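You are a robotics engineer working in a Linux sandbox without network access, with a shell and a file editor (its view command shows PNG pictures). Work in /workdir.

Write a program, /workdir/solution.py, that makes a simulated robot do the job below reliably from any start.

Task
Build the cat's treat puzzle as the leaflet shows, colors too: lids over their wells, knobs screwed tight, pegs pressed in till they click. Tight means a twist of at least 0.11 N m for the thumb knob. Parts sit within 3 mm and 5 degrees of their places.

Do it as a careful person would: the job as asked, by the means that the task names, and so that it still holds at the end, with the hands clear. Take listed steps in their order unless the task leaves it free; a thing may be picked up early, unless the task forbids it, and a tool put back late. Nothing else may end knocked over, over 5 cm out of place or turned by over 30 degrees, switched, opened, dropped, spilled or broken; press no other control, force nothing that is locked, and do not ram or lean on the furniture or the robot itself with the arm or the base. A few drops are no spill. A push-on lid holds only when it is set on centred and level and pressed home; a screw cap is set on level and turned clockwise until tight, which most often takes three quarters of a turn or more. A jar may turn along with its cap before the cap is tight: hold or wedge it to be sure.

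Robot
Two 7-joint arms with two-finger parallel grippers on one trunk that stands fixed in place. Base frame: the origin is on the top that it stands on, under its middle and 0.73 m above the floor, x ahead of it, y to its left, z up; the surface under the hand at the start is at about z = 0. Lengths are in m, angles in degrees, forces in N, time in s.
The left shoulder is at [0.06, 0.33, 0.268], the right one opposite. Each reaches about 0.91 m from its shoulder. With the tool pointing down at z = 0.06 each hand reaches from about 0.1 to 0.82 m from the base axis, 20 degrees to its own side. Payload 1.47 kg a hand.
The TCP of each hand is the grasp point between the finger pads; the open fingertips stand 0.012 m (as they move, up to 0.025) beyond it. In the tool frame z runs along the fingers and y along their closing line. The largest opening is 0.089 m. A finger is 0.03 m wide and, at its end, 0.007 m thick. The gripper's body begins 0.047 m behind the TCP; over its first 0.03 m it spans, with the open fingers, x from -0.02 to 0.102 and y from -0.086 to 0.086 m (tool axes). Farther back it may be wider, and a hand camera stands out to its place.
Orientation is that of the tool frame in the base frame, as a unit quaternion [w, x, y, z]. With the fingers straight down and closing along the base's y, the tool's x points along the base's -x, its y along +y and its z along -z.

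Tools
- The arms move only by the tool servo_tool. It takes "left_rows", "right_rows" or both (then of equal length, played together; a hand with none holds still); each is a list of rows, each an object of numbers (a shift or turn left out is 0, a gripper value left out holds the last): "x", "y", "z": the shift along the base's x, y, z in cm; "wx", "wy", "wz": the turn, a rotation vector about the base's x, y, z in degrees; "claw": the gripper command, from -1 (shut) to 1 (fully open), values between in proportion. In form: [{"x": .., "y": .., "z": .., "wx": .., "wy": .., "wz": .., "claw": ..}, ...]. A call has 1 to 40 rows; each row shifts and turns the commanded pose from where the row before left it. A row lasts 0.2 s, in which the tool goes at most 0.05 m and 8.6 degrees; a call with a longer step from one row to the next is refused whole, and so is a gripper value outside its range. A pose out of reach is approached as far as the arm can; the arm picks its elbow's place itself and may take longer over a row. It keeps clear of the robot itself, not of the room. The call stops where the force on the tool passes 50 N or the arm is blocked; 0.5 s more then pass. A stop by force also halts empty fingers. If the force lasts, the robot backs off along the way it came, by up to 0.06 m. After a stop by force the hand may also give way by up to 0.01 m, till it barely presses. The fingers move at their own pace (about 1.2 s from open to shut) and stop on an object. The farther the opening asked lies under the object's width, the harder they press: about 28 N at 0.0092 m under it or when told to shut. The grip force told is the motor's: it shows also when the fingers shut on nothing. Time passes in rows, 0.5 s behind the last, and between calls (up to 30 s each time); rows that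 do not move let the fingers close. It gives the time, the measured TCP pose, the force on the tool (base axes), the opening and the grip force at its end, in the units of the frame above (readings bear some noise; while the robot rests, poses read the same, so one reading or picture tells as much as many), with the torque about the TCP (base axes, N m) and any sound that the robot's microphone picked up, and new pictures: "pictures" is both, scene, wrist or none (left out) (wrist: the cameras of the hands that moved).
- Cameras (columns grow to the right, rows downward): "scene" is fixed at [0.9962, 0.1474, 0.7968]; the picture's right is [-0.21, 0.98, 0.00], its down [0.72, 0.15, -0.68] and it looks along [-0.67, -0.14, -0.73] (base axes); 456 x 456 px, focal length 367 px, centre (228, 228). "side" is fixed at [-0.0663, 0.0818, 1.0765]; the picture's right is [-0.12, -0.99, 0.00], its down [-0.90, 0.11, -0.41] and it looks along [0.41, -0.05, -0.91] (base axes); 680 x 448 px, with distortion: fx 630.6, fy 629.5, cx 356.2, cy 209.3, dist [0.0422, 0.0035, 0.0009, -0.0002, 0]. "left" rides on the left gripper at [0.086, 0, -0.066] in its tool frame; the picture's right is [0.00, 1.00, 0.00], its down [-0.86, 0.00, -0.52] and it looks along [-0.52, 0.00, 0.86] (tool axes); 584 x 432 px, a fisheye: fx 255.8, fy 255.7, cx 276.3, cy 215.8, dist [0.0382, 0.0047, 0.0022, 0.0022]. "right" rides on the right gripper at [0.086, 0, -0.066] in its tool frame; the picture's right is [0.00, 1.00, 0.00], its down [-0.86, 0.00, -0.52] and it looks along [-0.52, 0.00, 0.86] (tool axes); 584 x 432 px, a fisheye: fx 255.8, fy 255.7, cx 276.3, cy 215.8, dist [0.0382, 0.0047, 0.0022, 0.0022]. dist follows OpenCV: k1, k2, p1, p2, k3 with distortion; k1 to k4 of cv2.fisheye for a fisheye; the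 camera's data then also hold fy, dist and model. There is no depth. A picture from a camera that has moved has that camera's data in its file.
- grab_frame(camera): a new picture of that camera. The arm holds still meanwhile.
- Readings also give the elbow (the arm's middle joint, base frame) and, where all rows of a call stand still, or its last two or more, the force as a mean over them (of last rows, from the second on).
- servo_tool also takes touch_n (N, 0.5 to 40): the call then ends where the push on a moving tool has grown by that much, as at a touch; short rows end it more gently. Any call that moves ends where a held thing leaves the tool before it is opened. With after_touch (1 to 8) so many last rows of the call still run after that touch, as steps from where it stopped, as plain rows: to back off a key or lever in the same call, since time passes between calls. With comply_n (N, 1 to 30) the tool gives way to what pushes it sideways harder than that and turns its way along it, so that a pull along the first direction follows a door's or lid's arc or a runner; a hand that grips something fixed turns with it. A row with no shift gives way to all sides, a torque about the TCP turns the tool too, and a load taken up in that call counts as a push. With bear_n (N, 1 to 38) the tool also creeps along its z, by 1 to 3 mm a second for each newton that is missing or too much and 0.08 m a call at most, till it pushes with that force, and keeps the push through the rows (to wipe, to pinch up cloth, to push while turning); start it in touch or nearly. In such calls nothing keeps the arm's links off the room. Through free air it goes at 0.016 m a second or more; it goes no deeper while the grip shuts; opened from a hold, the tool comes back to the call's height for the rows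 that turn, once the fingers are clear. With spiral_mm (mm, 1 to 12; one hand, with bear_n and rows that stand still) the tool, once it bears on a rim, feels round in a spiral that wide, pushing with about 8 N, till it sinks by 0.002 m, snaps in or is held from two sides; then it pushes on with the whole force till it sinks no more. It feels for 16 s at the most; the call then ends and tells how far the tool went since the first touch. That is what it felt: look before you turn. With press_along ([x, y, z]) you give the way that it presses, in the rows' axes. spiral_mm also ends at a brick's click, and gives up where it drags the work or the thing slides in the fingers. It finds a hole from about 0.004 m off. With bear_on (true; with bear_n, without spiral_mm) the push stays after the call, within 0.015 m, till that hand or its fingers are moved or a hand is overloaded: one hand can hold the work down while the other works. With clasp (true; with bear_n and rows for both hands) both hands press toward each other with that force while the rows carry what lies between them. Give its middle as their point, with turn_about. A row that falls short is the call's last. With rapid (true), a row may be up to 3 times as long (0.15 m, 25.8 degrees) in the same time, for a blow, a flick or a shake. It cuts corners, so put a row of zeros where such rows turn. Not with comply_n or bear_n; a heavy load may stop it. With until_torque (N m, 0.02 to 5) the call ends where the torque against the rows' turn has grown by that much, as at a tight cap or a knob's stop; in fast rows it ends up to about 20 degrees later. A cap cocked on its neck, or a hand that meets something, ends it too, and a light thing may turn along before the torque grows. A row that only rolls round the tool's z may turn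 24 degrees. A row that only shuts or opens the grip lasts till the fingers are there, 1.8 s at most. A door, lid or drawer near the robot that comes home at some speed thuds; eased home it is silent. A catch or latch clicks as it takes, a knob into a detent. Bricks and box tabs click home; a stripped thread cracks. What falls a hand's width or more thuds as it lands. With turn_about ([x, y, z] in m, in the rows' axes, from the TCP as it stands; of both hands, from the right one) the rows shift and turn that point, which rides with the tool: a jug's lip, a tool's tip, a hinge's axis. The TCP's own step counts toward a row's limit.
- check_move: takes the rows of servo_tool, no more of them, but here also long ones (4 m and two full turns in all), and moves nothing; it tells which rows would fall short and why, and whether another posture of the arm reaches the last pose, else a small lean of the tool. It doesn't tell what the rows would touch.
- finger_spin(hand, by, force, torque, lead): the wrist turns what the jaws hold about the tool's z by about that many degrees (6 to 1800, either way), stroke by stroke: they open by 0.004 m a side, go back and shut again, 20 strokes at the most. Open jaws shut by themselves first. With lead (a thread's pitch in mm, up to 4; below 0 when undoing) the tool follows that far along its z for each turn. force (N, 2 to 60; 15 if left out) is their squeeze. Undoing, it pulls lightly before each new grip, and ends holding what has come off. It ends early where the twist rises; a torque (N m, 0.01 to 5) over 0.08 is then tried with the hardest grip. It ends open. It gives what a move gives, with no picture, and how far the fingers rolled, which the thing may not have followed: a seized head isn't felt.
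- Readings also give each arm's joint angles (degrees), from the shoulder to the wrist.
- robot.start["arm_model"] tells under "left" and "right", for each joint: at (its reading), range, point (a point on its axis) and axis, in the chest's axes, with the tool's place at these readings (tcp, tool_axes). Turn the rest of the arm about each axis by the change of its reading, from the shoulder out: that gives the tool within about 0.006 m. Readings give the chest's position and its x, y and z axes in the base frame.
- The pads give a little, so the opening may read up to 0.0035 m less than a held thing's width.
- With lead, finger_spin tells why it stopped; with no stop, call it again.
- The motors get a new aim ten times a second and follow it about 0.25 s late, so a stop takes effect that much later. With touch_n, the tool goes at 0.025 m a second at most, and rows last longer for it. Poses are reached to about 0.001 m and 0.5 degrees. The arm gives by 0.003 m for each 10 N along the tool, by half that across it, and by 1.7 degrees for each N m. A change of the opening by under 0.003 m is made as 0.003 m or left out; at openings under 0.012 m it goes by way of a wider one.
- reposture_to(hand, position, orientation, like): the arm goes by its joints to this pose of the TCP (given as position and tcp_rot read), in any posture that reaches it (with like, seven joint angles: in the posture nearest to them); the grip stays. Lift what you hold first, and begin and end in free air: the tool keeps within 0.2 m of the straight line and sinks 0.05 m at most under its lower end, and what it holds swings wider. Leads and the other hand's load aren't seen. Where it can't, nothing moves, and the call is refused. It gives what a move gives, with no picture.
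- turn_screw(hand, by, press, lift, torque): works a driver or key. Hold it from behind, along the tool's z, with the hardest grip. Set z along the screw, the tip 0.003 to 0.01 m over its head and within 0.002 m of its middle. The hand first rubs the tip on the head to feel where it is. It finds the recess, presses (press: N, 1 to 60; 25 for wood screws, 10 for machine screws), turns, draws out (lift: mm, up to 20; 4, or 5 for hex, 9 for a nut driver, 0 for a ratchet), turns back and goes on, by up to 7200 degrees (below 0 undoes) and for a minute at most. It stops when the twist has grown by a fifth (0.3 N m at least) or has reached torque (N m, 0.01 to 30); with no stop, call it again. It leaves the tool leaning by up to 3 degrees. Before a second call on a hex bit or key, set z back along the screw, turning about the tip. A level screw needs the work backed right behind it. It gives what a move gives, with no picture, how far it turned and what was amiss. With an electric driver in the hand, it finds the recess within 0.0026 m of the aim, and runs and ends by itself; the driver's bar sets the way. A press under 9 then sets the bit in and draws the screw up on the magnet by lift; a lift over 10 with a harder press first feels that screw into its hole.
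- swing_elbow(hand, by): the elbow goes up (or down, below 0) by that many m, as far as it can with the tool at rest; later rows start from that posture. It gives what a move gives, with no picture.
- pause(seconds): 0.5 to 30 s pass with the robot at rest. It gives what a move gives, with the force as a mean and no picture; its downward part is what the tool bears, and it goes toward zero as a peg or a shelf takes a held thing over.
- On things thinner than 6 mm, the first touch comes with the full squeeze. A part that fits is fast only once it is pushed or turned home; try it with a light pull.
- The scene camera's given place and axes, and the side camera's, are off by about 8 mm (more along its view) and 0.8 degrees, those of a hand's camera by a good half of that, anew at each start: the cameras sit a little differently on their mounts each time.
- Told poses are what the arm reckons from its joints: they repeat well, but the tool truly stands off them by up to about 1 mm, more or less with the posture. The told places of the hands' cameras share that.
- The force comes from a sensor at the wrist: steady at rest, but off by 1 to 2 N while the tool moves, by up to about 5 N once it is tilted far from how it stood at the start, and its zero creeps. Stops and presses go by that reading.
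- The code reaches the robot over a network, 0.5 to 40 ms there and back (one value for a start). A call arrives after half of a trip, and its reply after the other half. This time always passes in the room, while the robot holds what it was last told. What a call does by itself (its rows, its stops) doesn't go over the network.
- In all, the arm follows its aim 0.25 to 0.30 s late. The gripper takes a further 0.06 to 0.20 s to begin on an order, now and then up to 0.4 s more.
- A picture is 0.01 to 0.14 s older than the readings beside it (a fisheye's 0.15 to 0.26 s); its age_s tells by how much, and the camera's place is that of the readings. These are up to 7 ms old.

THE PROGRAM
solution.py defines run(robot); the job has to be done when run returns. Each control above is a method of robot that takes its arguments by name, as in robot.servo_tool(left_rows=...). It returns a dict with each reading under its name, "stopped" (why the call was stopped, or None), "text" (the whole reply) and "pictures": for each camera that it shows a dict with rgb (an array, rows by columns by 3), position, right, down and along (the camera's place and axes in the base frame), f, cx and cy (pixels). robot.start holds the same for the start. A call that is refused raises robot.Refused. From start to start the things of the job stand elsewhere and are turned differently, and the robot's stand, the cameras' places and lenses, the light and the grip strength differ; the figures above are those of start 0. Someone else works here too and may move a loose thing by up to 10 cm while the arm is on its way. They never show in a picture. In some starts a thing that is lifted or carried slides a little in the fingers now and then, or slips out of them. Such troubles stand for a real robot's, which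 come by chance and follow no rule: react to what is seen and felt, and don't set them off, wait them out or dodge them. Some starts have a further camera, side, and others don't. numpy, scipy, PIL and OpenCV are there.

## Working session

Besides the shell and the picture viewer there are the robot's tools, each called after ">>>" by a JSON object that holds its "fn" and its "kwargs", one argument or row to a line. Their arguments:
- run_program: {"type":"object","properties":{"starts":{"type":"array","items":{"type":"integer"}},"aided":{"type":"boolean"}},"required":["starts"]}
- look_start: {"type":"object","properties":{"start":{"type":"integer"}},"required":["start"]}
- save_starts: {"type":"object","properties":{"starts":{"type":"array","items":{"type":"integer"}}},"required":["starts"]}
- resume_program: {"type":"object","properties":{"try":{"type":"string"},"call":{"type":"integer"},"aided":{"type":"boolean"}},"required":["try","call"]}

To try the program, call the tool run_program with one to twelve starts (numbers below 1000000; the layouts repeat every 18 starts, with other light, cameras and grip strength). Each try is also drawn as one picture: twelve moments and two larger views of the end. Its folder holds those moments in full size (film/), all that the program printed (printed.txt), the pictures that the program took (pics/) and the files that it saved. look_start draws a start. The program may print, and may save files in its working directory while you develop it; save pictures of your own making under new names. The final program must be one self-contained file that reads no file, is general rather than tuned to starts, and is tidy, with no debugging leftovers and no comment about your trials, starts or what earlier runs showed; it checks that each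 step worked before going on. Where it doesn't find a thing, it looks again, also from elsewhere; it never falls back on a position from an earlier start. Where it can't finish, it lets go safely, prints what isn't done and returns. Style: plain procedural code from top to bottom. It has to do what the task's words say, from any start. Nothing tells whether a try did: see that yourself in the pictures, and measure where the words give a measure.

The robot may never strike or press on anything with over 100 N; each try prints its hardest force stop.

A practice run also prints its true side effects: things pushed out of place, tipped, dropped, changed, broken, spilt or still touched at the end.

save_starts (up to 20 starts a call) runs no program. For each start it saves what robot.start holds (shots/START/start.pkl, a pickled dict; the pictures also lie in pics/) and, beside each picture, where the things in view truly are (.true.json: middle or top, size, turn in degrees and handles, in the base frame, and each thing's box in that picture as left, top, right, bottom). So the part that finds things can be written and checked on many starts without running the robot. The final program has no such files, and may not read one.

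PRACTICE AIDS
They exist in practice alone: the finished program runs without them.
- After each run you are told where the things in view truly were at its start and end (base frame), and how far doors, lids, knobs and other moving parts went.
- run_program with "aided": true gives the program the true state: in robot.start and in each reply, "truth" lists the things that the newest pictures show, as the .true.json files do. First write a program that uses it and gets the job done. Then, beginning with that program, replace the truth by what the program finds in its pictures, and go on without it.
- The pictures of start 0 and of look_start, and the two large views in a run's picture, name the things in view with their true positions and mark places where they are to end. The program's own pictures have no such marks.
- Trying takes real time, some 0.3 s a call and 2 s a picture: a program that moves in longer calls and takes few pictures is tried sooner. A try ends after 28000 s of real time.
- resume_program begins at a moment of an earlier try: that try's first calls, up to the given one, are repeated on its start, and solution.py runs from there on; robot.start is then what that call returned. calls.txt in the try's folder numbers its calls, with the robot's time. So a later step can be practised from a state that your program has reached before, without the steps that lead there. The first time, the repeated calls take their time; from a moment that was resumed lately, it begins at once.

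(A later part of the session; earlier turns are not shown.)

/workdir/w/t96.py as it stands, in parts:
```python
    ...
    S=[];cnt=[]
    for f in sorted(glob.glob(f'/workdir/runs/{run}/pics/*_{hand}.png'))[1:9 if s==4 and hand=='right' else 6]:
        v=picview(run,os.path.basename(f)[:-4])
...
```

```bash
cd /workdir/w && sed -n 1940,2300p /workdir/solution.py
```

```text
    rims, usable = rims_of(BASE), [open_pixels(view, parts=state["parts"]) for view in views]
    stiffness = np.array([300, 300, 2e3, 3e3, 3e3, 60])
    pose, edges = fit_rims(views, state["base"], rims, usable, (6, 4, 3, 2), stiffness)
    shown = sum((sampled(mask, pixels_of(view, placed(pose, rims[0]))) > 0.99).sum()
                for view, mask in zip(views, usable))
    matched = sum(len(found[0]) for found in edges)
    agreed = matched >= max(LEAST_EDGES, 0.3 * shown) and np.linalg.norm(pose[0] - state["base"][0]) < 0.006
    if agreed:
        set_base(pose)
    return agreed or shown < 3 * LEAST_EDGES


def find_base_again(hand):
    """Looks for the base from high up, after it has been moved."""
    position, yaw = state["base"][0], heading(state["base"][1][:, 0])
    view = look_at(hand, position, 0.3, pitches=(-20,))
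    if view is not None:
        before = state["base"]
        set_base(match_plate(view, BASE, position, 0.12, yaw + np.arange(-30, 31, 2), [position[2]])[0])
        if not measure_base([view]):
            set_base(before)


def seat_pose(hand, seat):
    """The tool's pose that puts the held part in the seat."""
    return chained(chained(state["base"], seat), inverse(state["held"][hand]["grip"]))


def line_up(hand, step):
    """Brings the part just over its seat, by the camera; gives the seat with the part's turn in it, or None."""
    part, tried = follow(hand), []
    for _ in range(5):
        seats = [seat for seat in seatings(hand, part, step, part["width"] + 0.008)
                 if all(turn_apart(seat, other) > 40 for other in tried)]
        if not seats:
            return None
        over = (step["engage"] + HOVER) * UP
        seat = next((seat for seat in seats if near(hand, shifted(seat_pose(hand, seat), over), 0.03, 6)), seats[0])
        hover = shifted(seat_pose(hand, seat), over)
        if near(hand, hover, 0.015, 6):
            settle(hand, hover)
        arrived = near(hand, hover) or travel(hand, hover)
        if not holding(hand):
            return None
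        view = shoot(hand)
        if not (arrived and measure_grip(hand, view)):
            tried.append(seat)
        elif not measure_base([view]):
            find_base_again(hand)
        elif near(hand, shifted(seat_pose(hand, seat), over), 0.004, 4):
            settle(hand, shifted(seat_pose(hand, seat), (step["engage"] + 0.003) * UP))
            return seat
        if not holding(hand):
            return None
    return None


def height_over(hand, goal):
    return tool_pose(hand)[0][2] - goal[0][2]


def lower_in(hand, seat, step):
    """Lowers the part by touch, feeling round for the way in where it meets a rim; tells whether it is in."""
    goal, halfway = seat_pose(hand, seat), (step["stop"] + step["engage"]) / 2
    move(hand, shifted(tool_pose(hand), -(height_over(hand, goal) + 0.004) * UP), step=0.003, touch_n=TOUCH)
    if holding(hand) and height_over(hand, goal) > step["stop"] + 0.0015:
        push(hand, SEATING_FORCE)
    if holding(hand) and halfway < height_over(hand, goal) < step["engage"] + 0.01:
        play(hand, [{}] * 5, bear_n=SEATING_FORCE, press_along=[0, 0, -1], spiral_mm=4)
    return holding(hand) and height_over(hand, goal) < halfway + 0.001


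def screw_tight(hand):
    """Presses the held knob lightly onto its thread and turns it till it is tight.

    Tells whether it ran down the whole thread first. If not, undoes it.
    """
    play(hand, [{}] * 4, bear_n=3)
    thread, rolled = 360 * (THREAD_START - KNOB_SEAT) / KNOB_LEAD, 0.0
    while rolled < 1.5 * thread:
        reply = command("finger_spin", hand=hand, by=900, lead=1000 * KNOB_LEAD, torque=KNOB_TORQUE)
        rolled += max(reply["fingers rolled"], 100)
        if reply["stopped"]:
            if "torque" in reply["stopped"] and rolled > 0.7 * thread:
                return True
            break
    for _ in range(2 + int(rolled / 900)):
        if command("finger_spin", hand=hand, by=-900, lead=-1000 * KNOB_LEAD, force=40)["stopped"]:
            break
    set_opening(hand, 0)
    return False


def press_home(hand, part):
    """Presses on the head of a peg in its hole with the shut fingertips; tells whether it has clicked."""
    rotation = plumbed(tool_pose(hand))[1]
    for _ in range(3):
        if "snap" in state["heard"]:
            break
        home = (placed(part["pose"], (0, 0, KINDS[part["kind"]]["height"])) + fingertip(0) * UP, rotation)
        set_opening(hand, 0)
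        settle(hand, shifted(home, (TENON + 0.002) * UP))
        touched = move(hand, shifted(home, -0.003 * UP), step=0.003, touch_n=TOUCH)
        height = height_over(hand, home)
        if touched and height < CLICK_TRAVEL + 0.003:
            push(hand, CLICK_FORCE)
        move(hand, shifted(home, 0.04 * UP), step=0.01)
        set_opening(hand, part["width"] + 0.03)
        measure_base([shoot(hand)])
        if not touched or not 0.001 < height < CLICK_TRAVEL + 0.003:
            return "snap" in state["heard"] or bool(touched) and height < 0.001 and sits_right(hand, part)
    return "snap" in state["heard"]


def sits_right(hand, part):
    """Looks at the part from two sides; tells whether it is in its seat, the right way round."""
    views = [shoot(hand)]
    for _ in range(2):
        view = look_at(hand, middle_of(part), 0.15 + KINDS[part["kind"]]["height"] / 2, ignored=[part],
                       apart_from=tool_pose(hand))
        views += [] if view is None else [view]
        measure_base(views)
        level, free = fitted(part, views, slack=LEVEL_SLACK), best_fit(part, views)
        yaw = turn_between(part["pose"][1], level["pose"][1])[2] * (len(KINDS[part["kind"]]["turns"]) < 3)
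        shown = level["score"] > max(0.8 * LEAST_SCORE, free["score"] - 0.12)
        wrong_way = turn_apart(free["pose"], level["pose"]) > 45 and free["evidence"] > level["evidence"] + 8
        if shown and not wrong_way and apart(level, part) < 0.003 and abs(yaw) < 4:
            return True
    return False


def set_in(hand, step):
    """Builds the held part in; tells whether it is in its seat, and fast where it should be."""
    part = state["held"][hand]
    for _ in range(3):
        seat = line_up(hand, step)
        if seat is None:
            return False
        state["heard"] = ""
        inside = lower_in(hand, seat, step) and (part["kind"] != "knob" or screw_tight(hand))
        if inside or not holding(hand):
            break
        if not lift(hand, step["engage"] + HOVER - height_over(hand, seat_pose(hand, seat))):
            break
    else:
        return False
    if not holding(hand):
        return False
    let_go(hand)
    part.update(seat=seat, pose=chained(state["base"], seat))
    check = press_home if "peg" in part["kind"] else sits_right
    if (inside or part["kind"] != "knob") and check(hand, part):
        return True
    del part["seat"]
    doubt(part)
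    return False


# ---------------------------------------------------------------- keeping the lids over their wells

def stud_under(lid):
    return placed(chained(state["base"], lid["seat"]), (LID_HOLE, 0, 0))


def swing_of(lid, view):
    """How far the lid has swung out of its seat about its stud, or None if the picture does not show it."""
    home, stud, fits = chained(state["base"], lid["seat"]), stud_under(lid), []
    for yaw in sorted(range(-180, 180, 10), key=abs):
        lid["pose"] = swivelled(home, stud, yaw)
        fits.append(fitted(lid, [view], slack=(0.004, 0.004, 0.0001, 0.3, 0.3, 6)))
        if fits[0]["score"] > GOOD_SCORE:
            break
    best = max(fits, key=lambda fit: fit["evidence"])
    swing = wrapped(heading(best["pose"][0] - stud) - heading(home[0] - stud))
    lid["pose"] = swivelled(home, stud, swing if convincing(best) else 0)
    return swing if convincing(best) else None


def push_lid(hand, lid, by):
    """Pushes the lid round its stud."""
    strokes = []
    for way in (90, 110, 130):
        outward = lid["pose"][1] @ turn(0, 0, np.sign(by) * way)[:, 0]
        strokes += [((way + lean) / 100, outward, [swivelled(tool, stud_under(lid), by * k / 3) for k in range(4)])
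                    for lean, tool in fingers_against(lid, lid["pose"][0] + 0.005 * UP, outward)]
    return push_along(hand, lid, strokes)


def close_lid(lid):
    """Looks at a lid on its stud, and pushes it back if it has left its well; tells whether it is over it."""
    hand = "left" if middle_of(lid)[1] > 0 else "right"
    park(OTHER[hand])
    for _ in range(6):
        view = look_at(hand, middle_of(lid), 0.18, ignored=[lid], apart_from=tool_pose(hand))
        if view is None or not measure_base([view]):
            find_base_again(hand)
        elif (swing := swing_of(lid, view)) is not None:
            if abs(swing) < 2.5:
                return True
            push_lid(hand, lid, np.clip(-swing, -40, 40))
    return False


def close_lids():
    """Tells whether all lids that are built in are over their wells."""
    with contextlib.suppress(*state["faults"]):
        return all([close_lid(part) for part in state["parts"] if part["kind"] == "lid" and "seat" in part])
    return False


# ---------------------------------------------------------------- the job

def all_known():
    return all(missing(kind, colour) <= 0 for kind in KINDS for colour in KINDS[kind]["colours"])


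def search():
    """Looks for missing parts, beginning where one was lost, and keeps high till they are found."""
    for hand in HANDS:
        move(hand, shifted(tool_pose(hand), UP * max(0.0, 0.17 - tool_pose(hand)[0][2])), step=0.02)
    last = state["base"][0] if state["lost at"] is None else np.r_[state["lost at"][:2], floor_under(state["lost at"])]
    state.update({"surveyed": False, "lost at": None})
    spots = [placed(state["board"], (x, y, 0)) for x in (-0.11, 0.11) for y in np.arange(-0.4, 0.41, 0.2)]
    for spot in [last] + sorted(spots, key=lambda spot: np.linalg.norm(spot - last)):
        hand = "left" if spot[1] > 0 else "right"
        park(OTHER[hand])
        views = [look_at(hand, spot, 0.24, pitches=(-25, -10))]
        views.append(look_at(hand, spot, 0.24, pitches=(-25, -10), apart_from=tool_pose(hand)))
        take_stock([view for view in views if view is not None], fallen=True)
        if all_known():
            break
    state["surveyed"] = True


def hands_for(part):
    """Both hands, the one on the part's side first."""
    sideways = placed(inverse(state["board"]), middle_of(part))[1]
    return sorted(HANDS, key=lambda hand: -SIDE[hand] * sideways)


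def choice_for(part, step):
    """The part with the hand and the grasp for it, or None."""
    for hand in hands_for(part):
        grasp = best_grasp(hand, part, step)
        if grasp is not None:
            return part, hand, grasp
    return None


def parts_for(step):
    return [part for part in loose_parts(step["kind"], step["colour"]) if not part.get("doubted")]


def easiest(step):
    """The part to take for this step, with the hand and the grasp, or None. One on the base goes first."""
    choices = [choice_for(part, step) for part in parts_for(step)]
    return min((choice for choice in choices if choice is not None), default=None,
               key=lambda choice: choice[2]["cost"] - 1000 * floor_under(middle_of(choice[0])))


def take_and_set(part, hand, grasp, step):
    """Takes the part, passes it on if it lay on its side, and builds it in; tells whether it is in."""
    grasp = pick(hand, part, step, grasp)
    if grasp is not None and grasp["use"] == "pass":
        return hand_over(hand) and set_in(OTHER[hand], step)
    return grasp is not None and grasp["use"] == "build" and set_in(hand, step)


def make_room(step):
    """Lays aside a loose part that lies close to one needed for this step; tells whether there is one to take."""
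    def distance(other):
        return min((apart(other, part) for part in parts_for(step)), default=1.0)

    neighbours = [(part, its) for its in state["steps"] for part in parts_for(its) if 0 < distance(part) < 0.09]
    for part, its in sorted(neighbours, key=lambda neighbour: distance(neighbour[0])):
        if (choice := choice_for(part, its)) is not None:
            _, hand, grasp = choice
            if pick(hand, part, its, grasp) is not None:
                put_down(hand, its)
            return True
    return False


def sweep_out(step):
    """Pushes a part needed for this step out of a tight spot; tells whether there is a way to."""
    for part in parts_for(step):
        for hand in hands_for(part):
            if push_along(hand, part, sweeps(hand, part, step)):
                doubt(part)
                return True
    return False


def build(step):
    """Does one step of the leaflet; tells whether it is done.

    Parts that cannot be got at are measured anew before the step is given up.
    What a hand still holds after a try is put down.
    """
    dead_ends = 0
    for attempt in range(ATTEMPTS):
        with contextlib.suppress(*state["faults"]):
            if state["lost at"] is not None or not parts_for(step):
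                search()
            if attempt == 2:
                close_lids()
            choice = easiest(step)
            cleared = (choice is None or choice[2]["cost"] > AWKWARD) and (make_room(step) or sweep_out(step))
            if not cleared and choice is None:
                dead_ends += 1
                if dead_ends > 1:
                    return False
                for part in parts_for(step):
                    doubt(part)
            elif not cleared and take_and_set(*choice, step):
                return True
        for hand in HANDS:
            with contextlib.suppress(*state["faults"]):
                if holding(hand):
                    put_down(hand, step)
    return False


def prepare():
    """Finds the base, the parts and the plan, looking again from elsewhere if need be; gives the steps or None."""
    views = [as_view(hand, state["robot"].start["pictures"][hand]) for hand in HANDS]
    for pitch in (-15, -30, 5, -15):
        with contextlib.suppress(*state["faults"]):
            if find_base(views) and survey():
                plan = read_leaflet("right") or read_leaflet("left")
                if plan is not None:
                    if not all_known():
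                        search()
                    return steps_for(*plan)
        state.update({"parts": [], "surveyed": False})
        for hand in HANDS:
            go(hand, (state["shoulder"][hand] * [1, 0.5, 0] + [0.3, 0, 0.32], pointing(30 * SIDE[hand], pitch)))
        views = [shoot(hand) for hand in HANDS]
    return None


def run(robot):
    begin(robot)
    steps = state["steps"] = prepare()
    if steps is None:
        print("Nothing is done: the puzzle base, its board or the leaflet could not be made out.")
        return
    for step in 2 * steps:
        if not step["done"] and all(earlier["done"] for earlier in step["after"]):
            step["done"] = build(step)
    if not close_lids():
        print("Not done: a lid was not seen to be over its well.")
    for hand in HANDS:
        with contextlib.suppress(*state["faults"]):
            park(hand)
    for step in steps:
        if not step["done"]:
            print(f"Not done: the {step['colour']} {step['kind']} at {step['seat'][0][:2]} on the base.")
```

```bash
cd /workdir/w && cat > sheet.py <<'EOF'
import sys, glob, json, os, numpy as np, cv2
out=sys.argv[1]; tiles=[]
for run in sys.argv[2:]:
    d=f'/workdir/runs/{run}'
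    best=None
    for j in sorted(glob.glob(d+'/pics/*_right.json'))[1:16]:
        m=json.load(open(j))
        a=np.array(m['along']); p=np.array(m['position'])
        if a[0]>0.5 and abs(a[1])<0.45 and p[0]>0.3 and abs(p[1])<0.2: best=j
    L=cv2.imread(best.replace('.json','.png')) if best else np.zeros((432,584,3),np.uint8)
    L=cv2.resize(L[100:330,140:440],(390,300))
    last=sorted(glob.glob(d+'/film/*.png'))[-1]
    F=cv2.imread(last); h,w=F.shape[:2]
    F=cv2.resize(F[int(h*.42):int(h*.80),int(w*.25):int(w*.85)],(450,300))
    F=F[::-1,::-1]
    t=np.hstack([L,F]).copy(); cv2.putText(t,run,(5,20),0,0.6,(0,0,255),2); tiles.append(t)
if len(tiles)%2: tiles.append(0*tiles[0])
cv2.imwrite(out,np.vstack([np.hstack(tiles[i:i+2]) for i in range(0,len(tiles),2)]))
EOF
python3 sheet.py sheet046.png 046_start202{2,3,4,5,6,7}
```

```text
(no output)
```

View /workdir/w/sheet046.png

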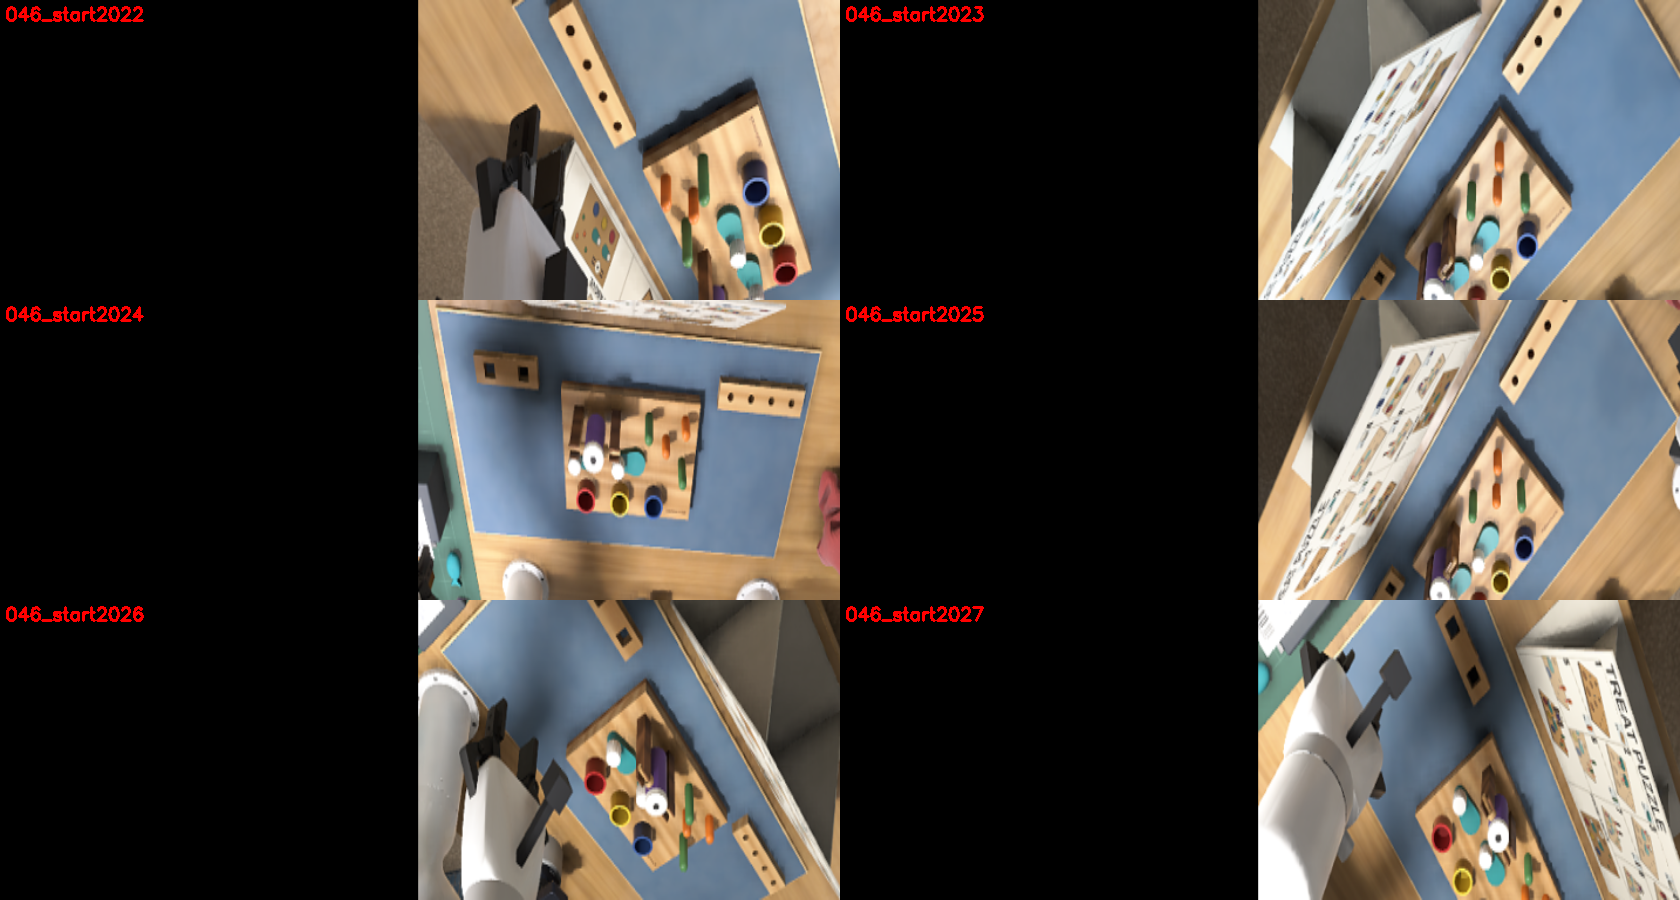

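```bash
cd /workdir/w && python3 - <<'EOF'
import glob,json,numpy as np
for j in sorted(glob.glob('/workdir/runs/046_start2024/pics/*_right.json'))[:16]:
    m=json.load(open(j)); print(j[-14:], list(m)[:8] if '000' in j else '', np.round(m.get('along',m.get('looks_along',0)),2), np.round(m['position'],2))
EOF
```

```text
000_right.json ['position', 'right', 'down', 'along', 'f', 'cx', 'cy', 'fy'] [ 0.52 -0.   -0.86] [ 0.28 -0.15  0.39]
041_right.json  [ 0.16 -0.01 -0.99] [0.32 0.05 0.29]
045_right.json  [ 0.5  -0.57 -0.65] [0.23 0.2  0.21]
048_right.json  [-0.03 -0.1  -0.99] [0.37 0.07 0.25]
052_right.json  [-0.32 -0.06 -0.95] [0.45 0.06 0.27]
056_right.json  [-0.27 -0.74 -0.62] [0.44 0.25 0.21]
059_right.json  [ 0.   -0.19 -0.98] [ 0.48 -0.18  0.28]
063_right.json  [ 0.09 -0.06 -0.99] [ 0.22 -0.16  0.28]
066_right.json  [ 0.09 -0.05 -0.99] [ 0.27 -0.34  0.28]
070_right.json  [ 0.05 -0.09 -0.99] [ 0.48 -0.31  0.28]
073_right.json  [ 0.09 -0.05 -0.99] [ 0.44 -0.14  0.28]
077_right.json  [ 0.45 -0.26 -0.86] [0.49 0.   0.21]
080_right.json  [ 0.   -0.51 -0.86] [ 0.39 -0.21  0.15]
084_right.json  [ 0.49 -0.17 -0.85] [ 0.3  -0.26  0.16]
096_right.json  [-0.01  0.52 -0.86] [0.37 0.05 0.16]
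105_right.json  [-0.01  0.52 -0.86] [0.37 0.05 0.19]
```

```bash
cd /workdir/w && python3 - <<'EOF'
import re
s=open('sheet.py').read()
s=s.replace("if a[0]>0.5 and abs(a[1])<0.45 and p[0]>0.3 and abs(p[1])<0.2: best=j","if best is None and a[0]>0.35 and p[0]>0.38 and abs(p[1])<0.15 and p[2]<0.26: best=j")
s=s.replace("L[100:330,140:440]","L[120:300,160:394]")
open('sheet.py','w').write(s)
EOF
python3 sheet.py sheet046b.png 046_start202{2,3,4,5,6,7}
```

```text
(no output)
```

View /workdir/w/sheet046b.png

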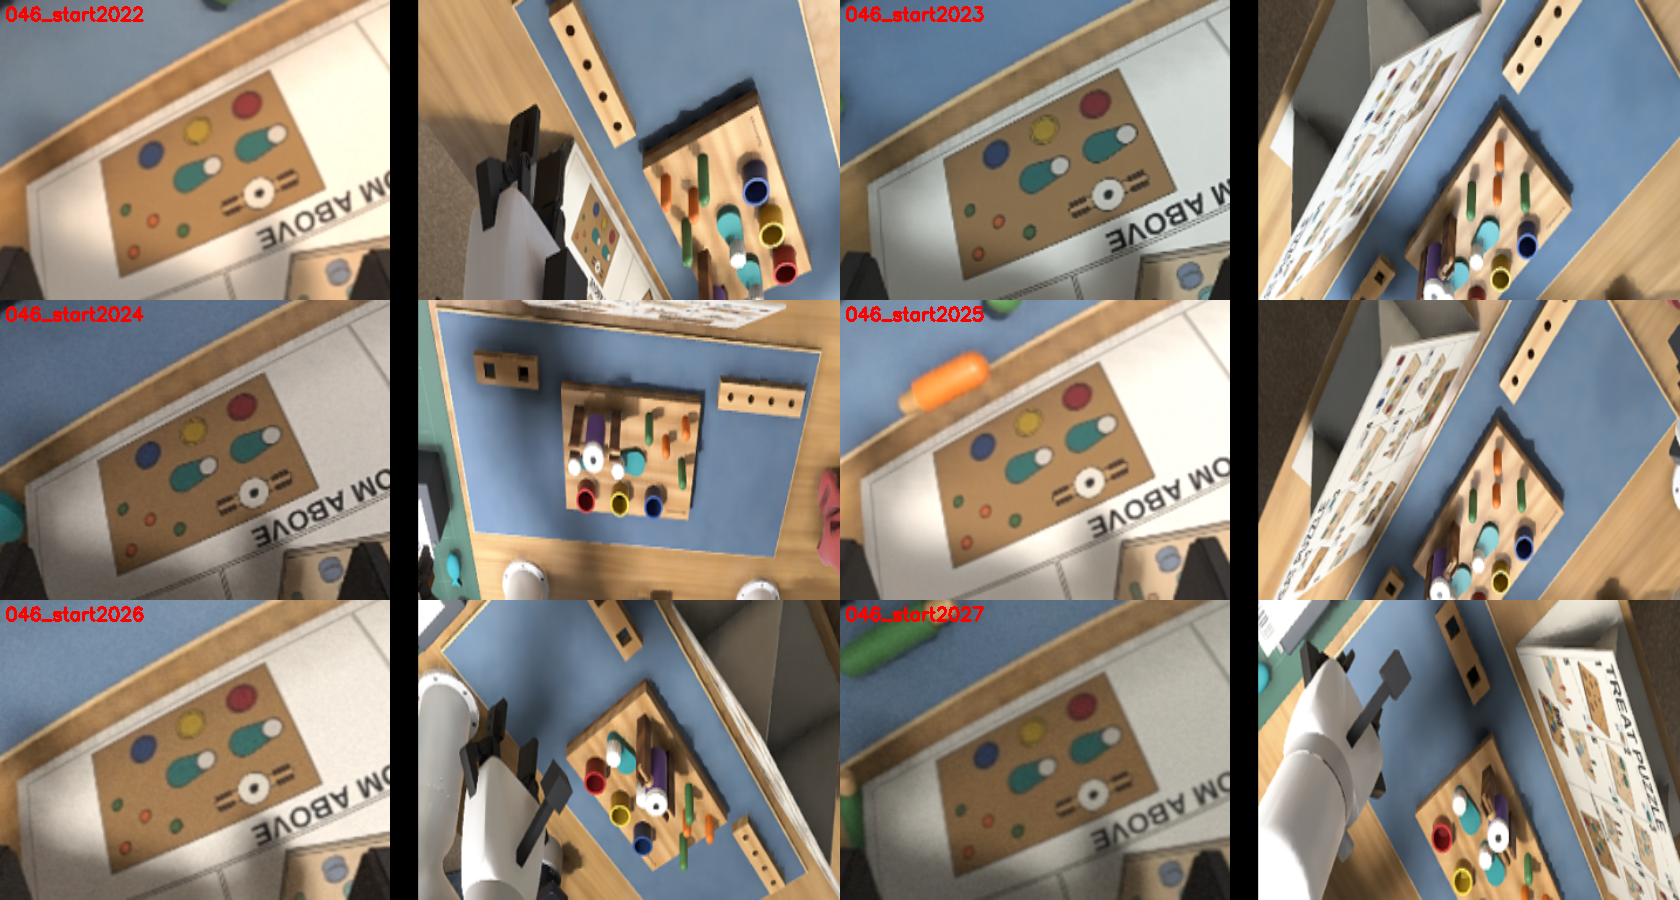

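>>> {"fn": "run_program", "kwargs": {
  "starts": [2028,2029,2030,2031,2032,2033]
}}

```text
start 2028: the program ran to its end; ended at 1575 s after 711 calls; force stops 0; side effects: none; picture: runs/047_start2028/film.png
truly, at the start (base frame, m): treat cup middle [0.187, 0.255, 0.028], turned 114.0 degrees; treat cup middle [0.311, 0.465, 0.025], turned 177.0 degrees; treat cup middle [0.211, 0.418, 0.028], turned -89.0 degrees; swivel lid middle [0.322, -0.221, 0.015], turned 102.0 degrees; swivel lid middle [0.358, -0.365, 0.012], turned 40.0 degrees; forked post middle [0.475, 0.35, 0.059], turned -90.0 degrees; forked post middle [0.475, 0.28, 0.059], turned -90.0 degrees; tipping drum middle [0.522, 0.432, 0.045], turned -84.0 degrees; tall peg middle [0.521, -0.142, 0.018], turned 155.0 degrees; short peg middle [0.386, -0.239, 0.018], turned 142.0 degrees; short peg middle [0.417, -0.182, 0.018], turned 88.0 degrees; tall peg middle [0.538, -0.274, 0.018], turned 171.0 degrees; thumb knob middle [0.251, -0.157, 0.019], turned -132.0 degrees; thumb knob middle [0.265, -0.298, 0.019], turned 47.0 degrees; puzzle base middle [0.365, 0.05, 0.033], turned -90.0 degrees; blue project board middle [0.36, 0.05, 0.013], turned -90.0 degrees
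truly, at the end (base frame, m): treat cup middle [0.304, 0.15, 0.039], turned 98.0 degrees; treat cup middle [0.303, 0.071, 0.039], turned 141.0 degrees; treat cup middle [0.303, -0.01, 0.039], turned -132.0 degrees; swivel lid middle [0.368, 0.149, 0.04], turned -90.0 degrees; swivel lid middle [0.368, 0.052, 0.04], turned -90.0 degrees; forked post middle [0.434, 0.163, 0.07], turned -90.0 degrees; forked post middle [0.433, 0.082, 0.07], turned -90.0 degrees; tipping drum middle [0.434, 0.123, 0.096], turned -90.0 degrees; tall peg middle [0.37, -0.069, 0.056], turned -171.0 degrees; short peg middle [0.437, -0.07, 0.047], turned -68.0 degrees; short peg middle [0.405, -0.029, 0.047], turned -135.0 degrees; tall peg middle [0.437, 0.011, 0.056], turned -98.0 degrees; thumb knob middle [0.368, 0.173, 0.057], turned -45.0 degrees; thumb knob middle [0.368, 0.076, 0.057], turned 100.0 degrees; red shorts middle [0.303, -0.529, 0.034], its own corners (two of the hem, then the upper outer ends) [[0.258, -0.519, 0.001], [0.267, -0.648, 0.001], [0.371, -0.648, 0.005], [0.397, -0.499, 0.002]], the middle of its top edge [0.324, -0.605, 0.001], 18% lying open; address label middle [0.24, 0.56, 0.077], turned -90.0 degrees

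start 2029: the program ran to its end; ended at 1515 s after 771 calls; force stops 0; side effects: none; picture: runs/047_start2029/film.png
truly, at the start (base frame, m): treat cup middle [0.228, 0.074, 0.028], turned 175.0 degrees; treat cup middle [0.186, 0.244, 0.028], turned 21.0 degrees; treat cup middle [0.275, 0.327, 0.028], turned 83.0 degrees; swivel lid middle [0.341, -0.196, 0.015], turned -84.0 degrees; swivel lid middle [0.375, -0.289, 0.015], turned -90.0 degrees; forked post middle [0.475, 0.35, 0.059], turned -90.0 degrees; forked post middle [0.475, 0.28, 0.059], turned -90.0 degrees; tipping drum middle [0.357, 0.429, 0.045], turned 93.0 degrees; tall peg middle [0.486, 0.03, 0.018], turned -161.0 degrees; short peg middle [0.375, -0.362, 0.014], turned -33.0 degrees; short peg middle [0.534, -0.344, 0.018], turned -115.0 degrees; tall peg middle [0.426, -0.366, 0.009], turned 74.0 degrees; thumb knob middle [0.249, -0.213, 0.019], turned 6.0 degrees; thumb knob middle [0.26, -0.331, 0.019], turned 142.0 degrees; puzzle base middle [0.365, 0.05, 0.033], turned -90.0 degrees; treat puzzle leaflet middle [0.657, 0.05, 0.133], turned -90.0 degrees
truly, at the end (base frame, m): treat cup middle [0.303, 0.151, 0.039], turned 129.0 degrees; treat cup middle [0.303, 0.069, 0.039], turned -12.0 degrees; treat cup middle [0.303, -0.011, 0.039], turned -4.0 degrees; swivel lid middle [0.367, 0.148, 0.04], turned -90.0 degrees; swivel lid middle [0.367, 0.051, 0.04], turned -90.0 degrees; forked post middle [0.433, 0.082, 0.07], turned -90.0 degrees; forked post middle [0.433, 0.162, 0.07], turned -90.0 degrees; tipping drum middle [0.433, 0.121, 0.096], turned 90.0 degrees; tall peg middle [0.437, 0.01, 0.056], turned -176.0 degrees; short peg middle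 [0.405, -0.03, 0.047], turned 150.0 degrees; short peg middle [0.437, -0.07, 0.047], turned -163.0 degrees; tall peg middle [0.37, -0.07, 0.056], turned -148.0 degrees; thumb knob middle [0.367, 0.172, 0.057], turned 64.0 degrees; thumb knob middle [0.367, 0.075, 0.057], turned 171.0 degrees; red shorts middle [0.303, -0.529, 0.034], its own corners (two of the hem, then the upper outer ends) [[0.258, -0.519, 0.001], [0.267, -0.648, 0.001], [0.371, -0.648, 0.005], [0.397, -0.499, 0.002]], the middle of its top edge [0.324, -0.605, 0.001], 18% lying open; address label middle [0.24, 0.56, 0.077], turned -90.0 degrees

start 2030: the program ran to its end; ended at 1254 s after 616 calls; force stops 0; side effects: none; picture: runs/047_start2030/film.png
truly, at the start (base frame, m): treat cup middle [0.201, 0.033, 0.028], turned 171.0 degrees; treat cup middle [0.306, 0.438, 0.028], turned 16.0 degrees; treat cup middle [0.215, 0.208, 0.028], turned 84.0 degrees; swivel lid middle [0.375, -0.179, 0.015], turned -90.0 degrees; swivel lid middle [0.389, -0.356, 0.013], turned -2.0 degrees; forked post middle [0.475, 0.35, 0.059], turned -90.0 degrees; forked post middle [0.475, 0.28, 0.059], turned -90.0 degrees; tipping drum middle [0.463, 0.449, 0.045], turned -101.0 degrees; tall peg middle [0.509, -0.12, 0.018], turned -107.0 degrees; short peg middle [0.538, -0.242, 0.018], turned -148.0 degrees; short peg middle [0.508, -0.285, 0.018], turned 173.0 degrees; tall peg middle [0.428, -0.205, 0.018], turned 161.0 degrees; thumb knob middle [0.308, -0.207, 0.019], turned -57.0 degrees; thumb knob middle [0.277, -0.304, 0.019], turned -33.0 degrees; puzzle base middle [0.365, 0.05, 0.033], turned -90.0 degrees; blue project board middle [0.36, 0.05, 0.013], turned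 -90.0 degrees
truly, at the end (base frame, m): treat cup middle [0.304, 0.151, 0.039], turned -168.0 degrees; treat cup middle [0.304, 0.069, 0.039], turned -64.0 degrees; treat cup middle [0.303, -0.01, 0.039], turned 128.0 degrees; swivel lid middle [0.368, 0.147, 0.04], turned -90.0 degrees; swivel lid middle [0.368, 0.051, 0.04], turned -90.0 degrees; forked post middle [0.434, 0.082, 0.07], turned -90.0 degrees; forked post middle [0.433, 0.162, 0.07], turned -90.0 degrees; tipping drum middle [0.433, 0.123, 0.096], turned -90.0 degrees; tall peg middle [0.437, 0.01, 0.056], turned -94.0 degrees; short peg middle [0.437, -0.07, 0.047], turned -124.0 degrees; short peg middle [0.405, -0.03, 0.047], turned -169.0 degrees; tall peg middle [0.37, -0.07, 0.056], turned -106.0 degrees; thumb knob middle [0.367, 0.172, 0.057], turned -44.0 degrees; thumb knob middle [0.367, 0.075, 0.057], turned 10.0 degrees; red shorts middle [0.303, -0.529, 0.034], its own corners (two of the hem, then the upper outer ends) [[0.258, -0.519, 0.001], [0.267, -0.648, 0.001], [0.371, -0.648, 0.005], [0.397, -0.499, 0.002]], the middle of its top edge [0.324, -0.605, 0.001], 18% lying open; address label middle [0.24, 0.56, 0.077], turned -90.0 degrees

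start 2031: the program ran to its end; ended at 1308 s after 610 calls; force stops 0; side effects: none; picture: runs/047_start2031/film.png
truly, at the start (base frame, m): treat cup middle [0.228, -0.049, 0.028], turned 100.0 degrees; treat cup middle [0.193, 0.266, 0.028], turned 94.0 degrees; treat cup middle [0.215, 0.059, 0.028], turned 130.0 degrees; swivel lid middle [0.41, -0.198, 0.015], turned 131.0 degrees; swivel lid middle [0.537, -0.35, 0.015], turned -55.0 degrees; forked post middle [0.475, 0.35, 0.059], turned -90.0 degrees; forked post middle [0.475, 0.28, 0.059], turned -90.0 degrees; tipping drum middle [0.335, 0.335, 0.045], turned 11.0 degrees; tall peg middle [0.517, -0.122, 0.018], turned 154.0 degrees; short peg middle [0.318, -0.382, 0.009], turned 74.0 degrees; short peg middle [0.511, -0.236, 0.018], turned 171.0 degrees; tall peg middle [0.557, -0.254, 0.015], turned -32.0 degrees; thumb knob middle [0.187, 0.134, 0.019], turned -161.0 degrees; thumb knob middle [0.236, -0.292, 0.019], turned 47.0 degrees; puzzle base middle [0.365, 0.05, 0.033], turned -90.0 degrees; blue project board middle [0.36, 0.05, 0.013], turned -90.0 degrees
truly, at the end (base frame, m): treat cup middle [0.303, 0.15, 0.039], turned 80.0 degrees; treat cup middle [0.303, 0.069, 0.039], turned -34.0 degrees; treat cup middle [0.303, -0.011, 0.039], turned 156.0 degrees; swivel lid middle [0.367, 0.051, 0.04], turned -90.0 degrees; swivel lid middle [0.367, 0.148, 0.04], turned -90.0 degrees; forked post middle [0.433, 0.082, 0.07], turned -90.0 degrees; forked post middle [0.433, 0.162, 0.07], turned -90.0 degrees; tipping drum middle [0.433, 0.123, 0.096], turned -90.0 degrees; tall peg middle [0.437, 0.01, 0.056], turned -115.0 degrees; short peg middle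 [0.437, -0.07, 0.047], turned -44.0 degrees; short peg middle [0.404, -0.03, 0.047], turned -134.0 degrees; tall peg middle [0.37, -0.07, 0.056], turned -154.0 degrees; thumb knob middle [0.367, 0.172, 0.057], turned -142.0 degrees; thumb knob middle [0.367, 0.075, 0.057], turned 86.0 degrees; red shorts middle [0.303, -0.529, 0.034], its own corners (two of the hem, then the upper outer ends) [[0.258, -0.519, 0.001], [0.267, -0.648, 0.001], [0.371, -0.648, 0.005], [0.397, -0.499, 0.002]], the middle of its top edge [0.324, -0.605, 0.001], 18% lying open; address label middle [0.24, 0.56, 0.077], turned -90.0 degrees

start 2032: the program ran to its end; ended at 1324 s after 645 calls; force stops 0; side effects: none; picture: runs/047_start2032/film.png
truly, at the start (base frame, m): treat cup middle [0.241, 0.316, 0.028], turned 126.0 degrees; treat cup middle [0.209, 0.175, 0.028], turned -11.0 degrees; treat cup middle [0.187, 0.413, 0.028], turned -171.0 degrees; swivel lid middle [0.343, -0.177, 0.015], turned -86.0 degrees; swivel lid middle [0.402, -0.327, 0.015], turned 23.0 degrees; forked post middle [0.475, 0.35, 0.059], turned -90.0 degrees; forked post middle [0.475, 0.28, 0.059], turned -90.0 degrees; tipping drum middle [0.399, 0.393, 0.045], turned -98.0 degrees; tall peg middle [0.522, -0.076, 0.018], turned -179.0 degrees; short peg middle [0.33, -0.262, 0.018], turned -155.0 degrees; short peg middle [0.597, -0.365, 0.009], turned -41.0 degrees; tall peg middle [0.515, -0.236, 0.018], turned 172.0 degrees; thumb knob middle [0.195, -0.173, 0.019], turned 95.0 degrees; thumb knob middle [0.288, -0.28, 0.019], turned -55.0 degrees; puzzle base middle [0.365, 0.05, 0.033], turned -90.0 degrees; blue project board middle [0.36, 0.05, 0.013],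 turned -90.0 degrees
truly, at the end (base frame, m): treat cup middle [0.303, 0.149, 0.039], turned 93.0 degrees; treat cup middle [0.302, 0.069, 0.039], turned -2.0 degrees; treat cup middle [0.303, -0.011, 0.039], turned -156.0 degrees; swivel lid middle [0.367, 0.052, 0.04], turned -90.0 degrees; swivel lid middle [0.367, 0.148, 0.04], turned -90.0 degrees; forked post middle [0.432, 0.082, 0.07], turned -90.0 degrees; forked post middle [0.432, 0.162, 0.07], turned -90.0 degrees; tipping drum middle [0.433, 0.122, 0.096], turned -90.0 degrees; tall peg middle [0.436, 0.01, 0.056], turned -84.0 degrees; short peg middle [0.437, -0.07, 0.047], turned -102.0 degrees; short peg middle [0.404, -0.03, 0.047], turned 135.0 degrees; tall peg middle [0.37, -0.07, 0.056], turned -152.0 degrees; thumb knob middle [0.367, 0.075, 0.057], turned 57.0 degrees; thumb knob middle [0.366, 0.172, 0.057], turned -40.0 degrees; red shorts middle [0.303, -0.529, 0.034], its own corners (two of the hem, then the upper outer ends) [[0.258, -0.519, 0.001], [0.267, -0.648, 0.001], [0.371, -0.648, 0.005], [0.397, -0.499, 0.002]], the middle of its top edge [0.324, -0.605, 0.001], 18% lying open; address label middle [0.24, 0.56, 0.077], turned -90.0 degrees

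start 2033: the program ran to its end; ended at 1273 s after 608 calls; force stops 0; side effects: none; picture: runs/047_start2033/film.png
truly, at the start (base frame, m): treat cup middle [0.212, 0.23, 0.028], turned 18.0 degrees; treat cup middle [0.229, 0.408, 0.026], turned -113.0 degrees; treat cup middle [0.201, 0.149, 0.028], turned -33.0 degrees; swivel lid middle [0.346, -0.228, 0.015], turned -69.0 degrees; swivel lid middle [0.418, -0.365, 0.015], turned -154.0 degrees; forked post middle [0.475, 0.3, 0.059], turned -90.0 degrees; forked post middle [0.475, 0.23, 0.059], turned -90.0 degrees; tipping drum middle [0.327, 0.261, 0.045], turned 141.0 degrees; tall peg middle [0.493, -0.009, 0.018], turned -175.0 degrees; short peg middle [0.439, -0.278, 0.018], turned 170.0 degrees; short peg middle [0.53, -0.285, 0.018], turned 107.0 degrees; tall peg middle [0.524, -0.382, 0.018], turned 96.0 degrees; thumb knob middle [0.191, -0.086, 0.019], turned 36.0 degrees; thumb knob middle [0.299, -0.372, 0.019], turned 46.0 degrees; puzzle base middle [0.365, 0.0, 0.033], turned -90.0 degrees; blue project board middle [0.36, 0.0, 0.013], turned -90.0 degrees
truly, at the end (base frame, m): treat cup middle [0.303, 0.1, 0.039], turned -7.0 degrees; treat cup middle [0.302, 0.021, 0.039], turned -78.0 degrees; treat cup middle [0.303, -0.06, 0.039], turned -67.0 degrees; swivel lid middle [0.368, 0.002, 0.04], turned -89.0 degrees; swivel lid middle [0.367, 0.098, 0.04], turned -91.0 degrees; forked post middle [0.433, 0.032, 0.07], turned -89.0 degrees; forked post middle [0.433, 0.112, 0.07], turned -91.0 degrees; tipping drum middle [0.434, 0.072, 0.096], turned 90.0 degrees; tall peg middle [0.37, -0.119, 0.056], turned -85.0 degrees; short peg middle [0.405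, -0.08, 0.047], turned -110.0 degrees; short peg middle [0.437, -0.12, 0.047], turned -95.0 degrees; tall peg middle [0.437, -0.04, 0.056], turned -158.0 degrees; thumb knob middle [0.367, 0.122, 0.057], turned -6.0 degrees; thumb knob middle [0.367, 0.025, 0.057], turned 79.0 degrees; address label middle [0.24, 0.51, 0.077], turned -90.0 degrees; label feeder middle [0.266, 0.51, 0.04], turned -90.0 degrees
```

```bash
cd /workdir/w && python3 sheet.py sheet047.png 047_start20{28,29,30,31,32,33}; cat /workdir/runs/04[67]_*/printed.txt | head; python3 - <<'EOF'
import glob,json,numpy as np,os
for d in sorted(glob.glob('/workdir/runs/04[67]_*')):
    calls=[l.split() for l in open(d+'/calls.txt')]
    T={int(c[0]):float(c[1]) for c in calls}
    out=[]
    for j in sorted(glob.glob(d+'/pics/*t.json')):
        n=int(os.path.basename(j).split('_')[0])
        if n==0: continue
        m=json.load(open(j)); a=np.array(m['along']); p=np.array(m['position'])
        for z in (0,0.009,0.034):
            dist=(z-p[2])/a[2]
            tilt=np.degrees(np.arccos(-a[2]))
            if n>75 and abs(dist-0.24)<0.005 and (abs(tilt-6.2)<1.5 or abs(tilt-21.2)<1.5):
                out.append((n,T.get(n),j[-10:-5],np.round(p+dist*a,2)[:2].tolist())); break
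    print(d[-9:],len(calls),'spins',sum(c[-1]=='finger_spin' for c in calls),[ (o[0],o[3]) for o in out])
EOF
```

```text
start2022 633 spins 6 []
start2023 746 spins 6 [(125, [0.37, 0.15]), (128, [0.37, 0.15]), (206, [0.37, 0.05]), (209, [0.37, 0.05])]
start2024 645 spins 6 []
start2025 654 spins 6 [(87, [0.38, -0.18]), (91, [0.38, -0.18])]
start2026 755 spins 6 [(158, [0.32, 0.0]), (161, [0.32, 0.0]), (497, [0.39, -0.12]), (500, [0.39, -0.12])]
start2027 696 spins 6 []
start2028 711 spins 6 []
start2029 771 spins 6 [(306, [0.3, 0.15]), (310, [0.3, 0.15]), (347, [0.3, 0.15]), (350, [0.3, 0.15])]
start2030 616 spins 6 []
start2031 610 spins 6 []
start2032 645 spins 6 []
start2033 608 spins 6 []
```

View /workdir/w/sheet047.png

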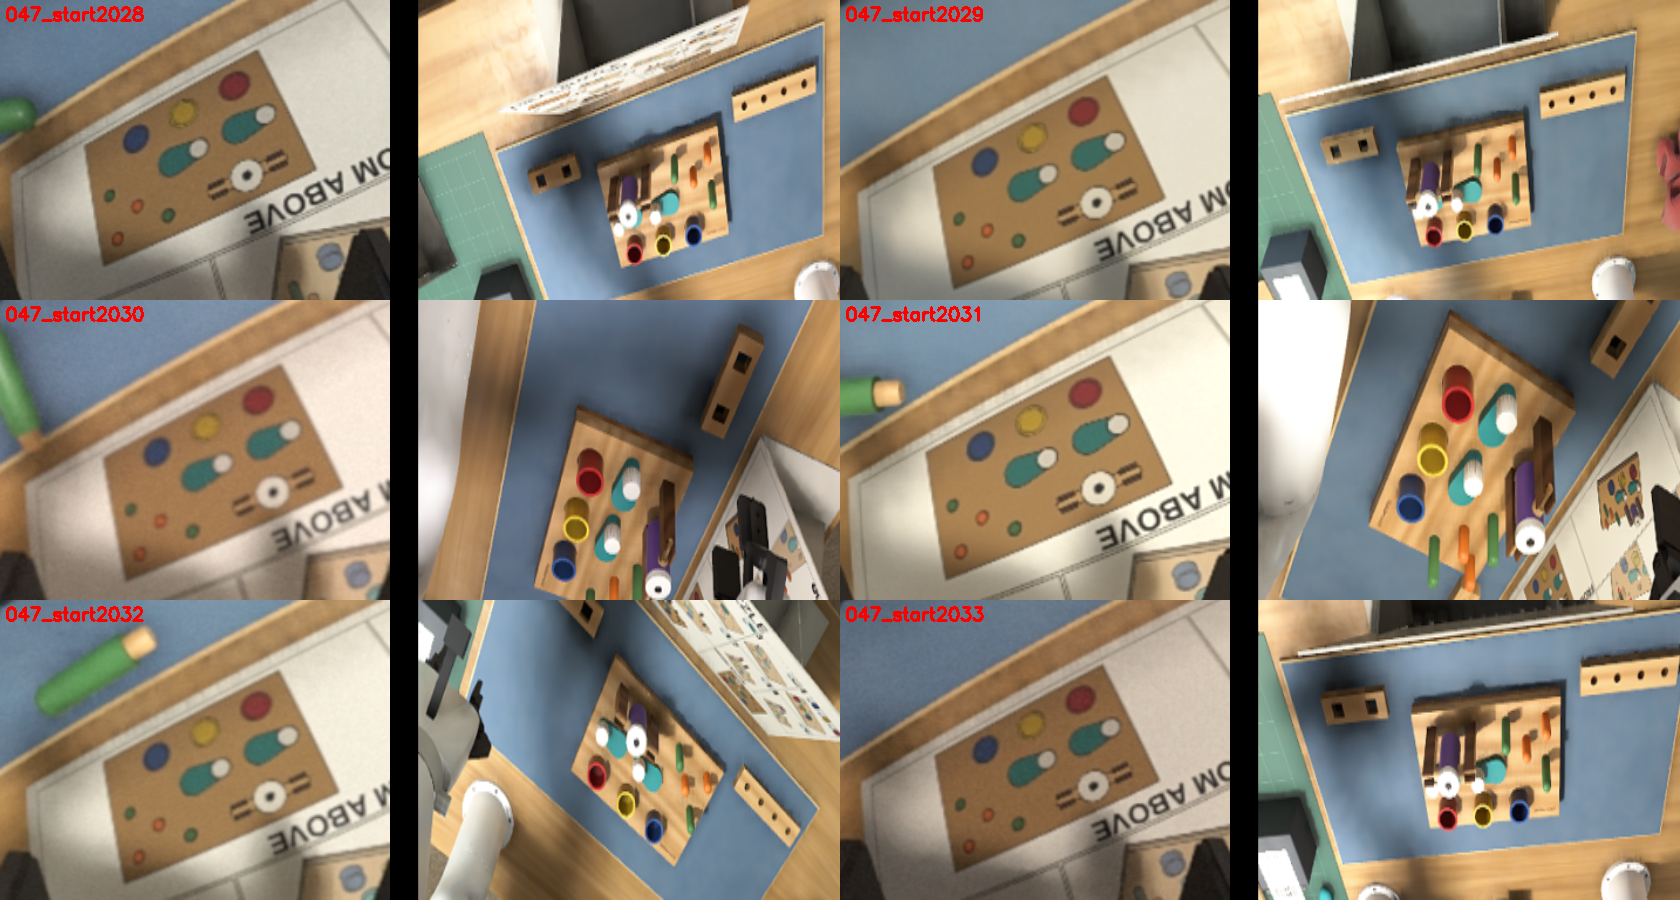

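```bash
cd /workdir/w && cat > strip.py <<'EOF'
import sys, glob, os, numpy as np, cv2
out=sys.argv[1]; rows=[]
for spec in sys.argv[2:]:
    run,a,b=spec.split(':'); t=[]
    for p in sorted(glob.glob(f'/workdir/runs/{run}/pics/*t.png')):
        n=int(os.path.basename(p).split('_')[0])
        if int(a)<=n<=int(b):
            im=cv2.resize(cv2.imread(p)[100:400,126:426],(250,250)); cv2.putText(im,run[-4:]+' '+os.path.basename(p)[:-4],(3,16),0,0.55,(0,0,255),2); t.append(im)
    while len(t)%7: t.append(0*t[0])
    rows+=[np.hstack(t[i:i+7]) for i in range(0,len(t),7)]
cv2.imwrite(out,np.vstack(rows))
EOF
python3 strip.py strip_a.png 046_start2023:80:232; sed -n 96,128p /workdir/runs/046_start2023/calls.txt | tr '\n' ';'
```

```text
96 169.2 s servo_tool;97 170.3 s pause;98 170.3 s grab_frame;99 171.3 s servo_tool;100 172.9 s servo_tool;101 177.0 s servo_tool;102 180.1 s servo_tool;103 181.2 s pause;104 181.2 s grab_frame;105 182.4 s servo_tool;106 183.6 s pause;107 183.6 s grab_frame;108 186.3 s servo_tool;109 187.4 s pause;110 187.5 s grab_frame;111 190.6 s servo_tool;112 191.7 s pause;113 191.7 s grab_frame;114 192.6 s servo_tool;115 193.3 s servo_tool;116 194.1 s servo_tool;117 197.2 s servo_tool;118 198.8 s servo_tool;119 200.1 s servo_tool;120 202.1 s servo_tool;121 203.7 s servo_tool;122 204.8 s pause;123 204.8 s grab_frame;124 206.4 s servo_tool;125 207.2 s servo_tool;126 210.0 s servo_tool;127 210.9 s servo_tool;128 212.5 s servo_tool;
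```

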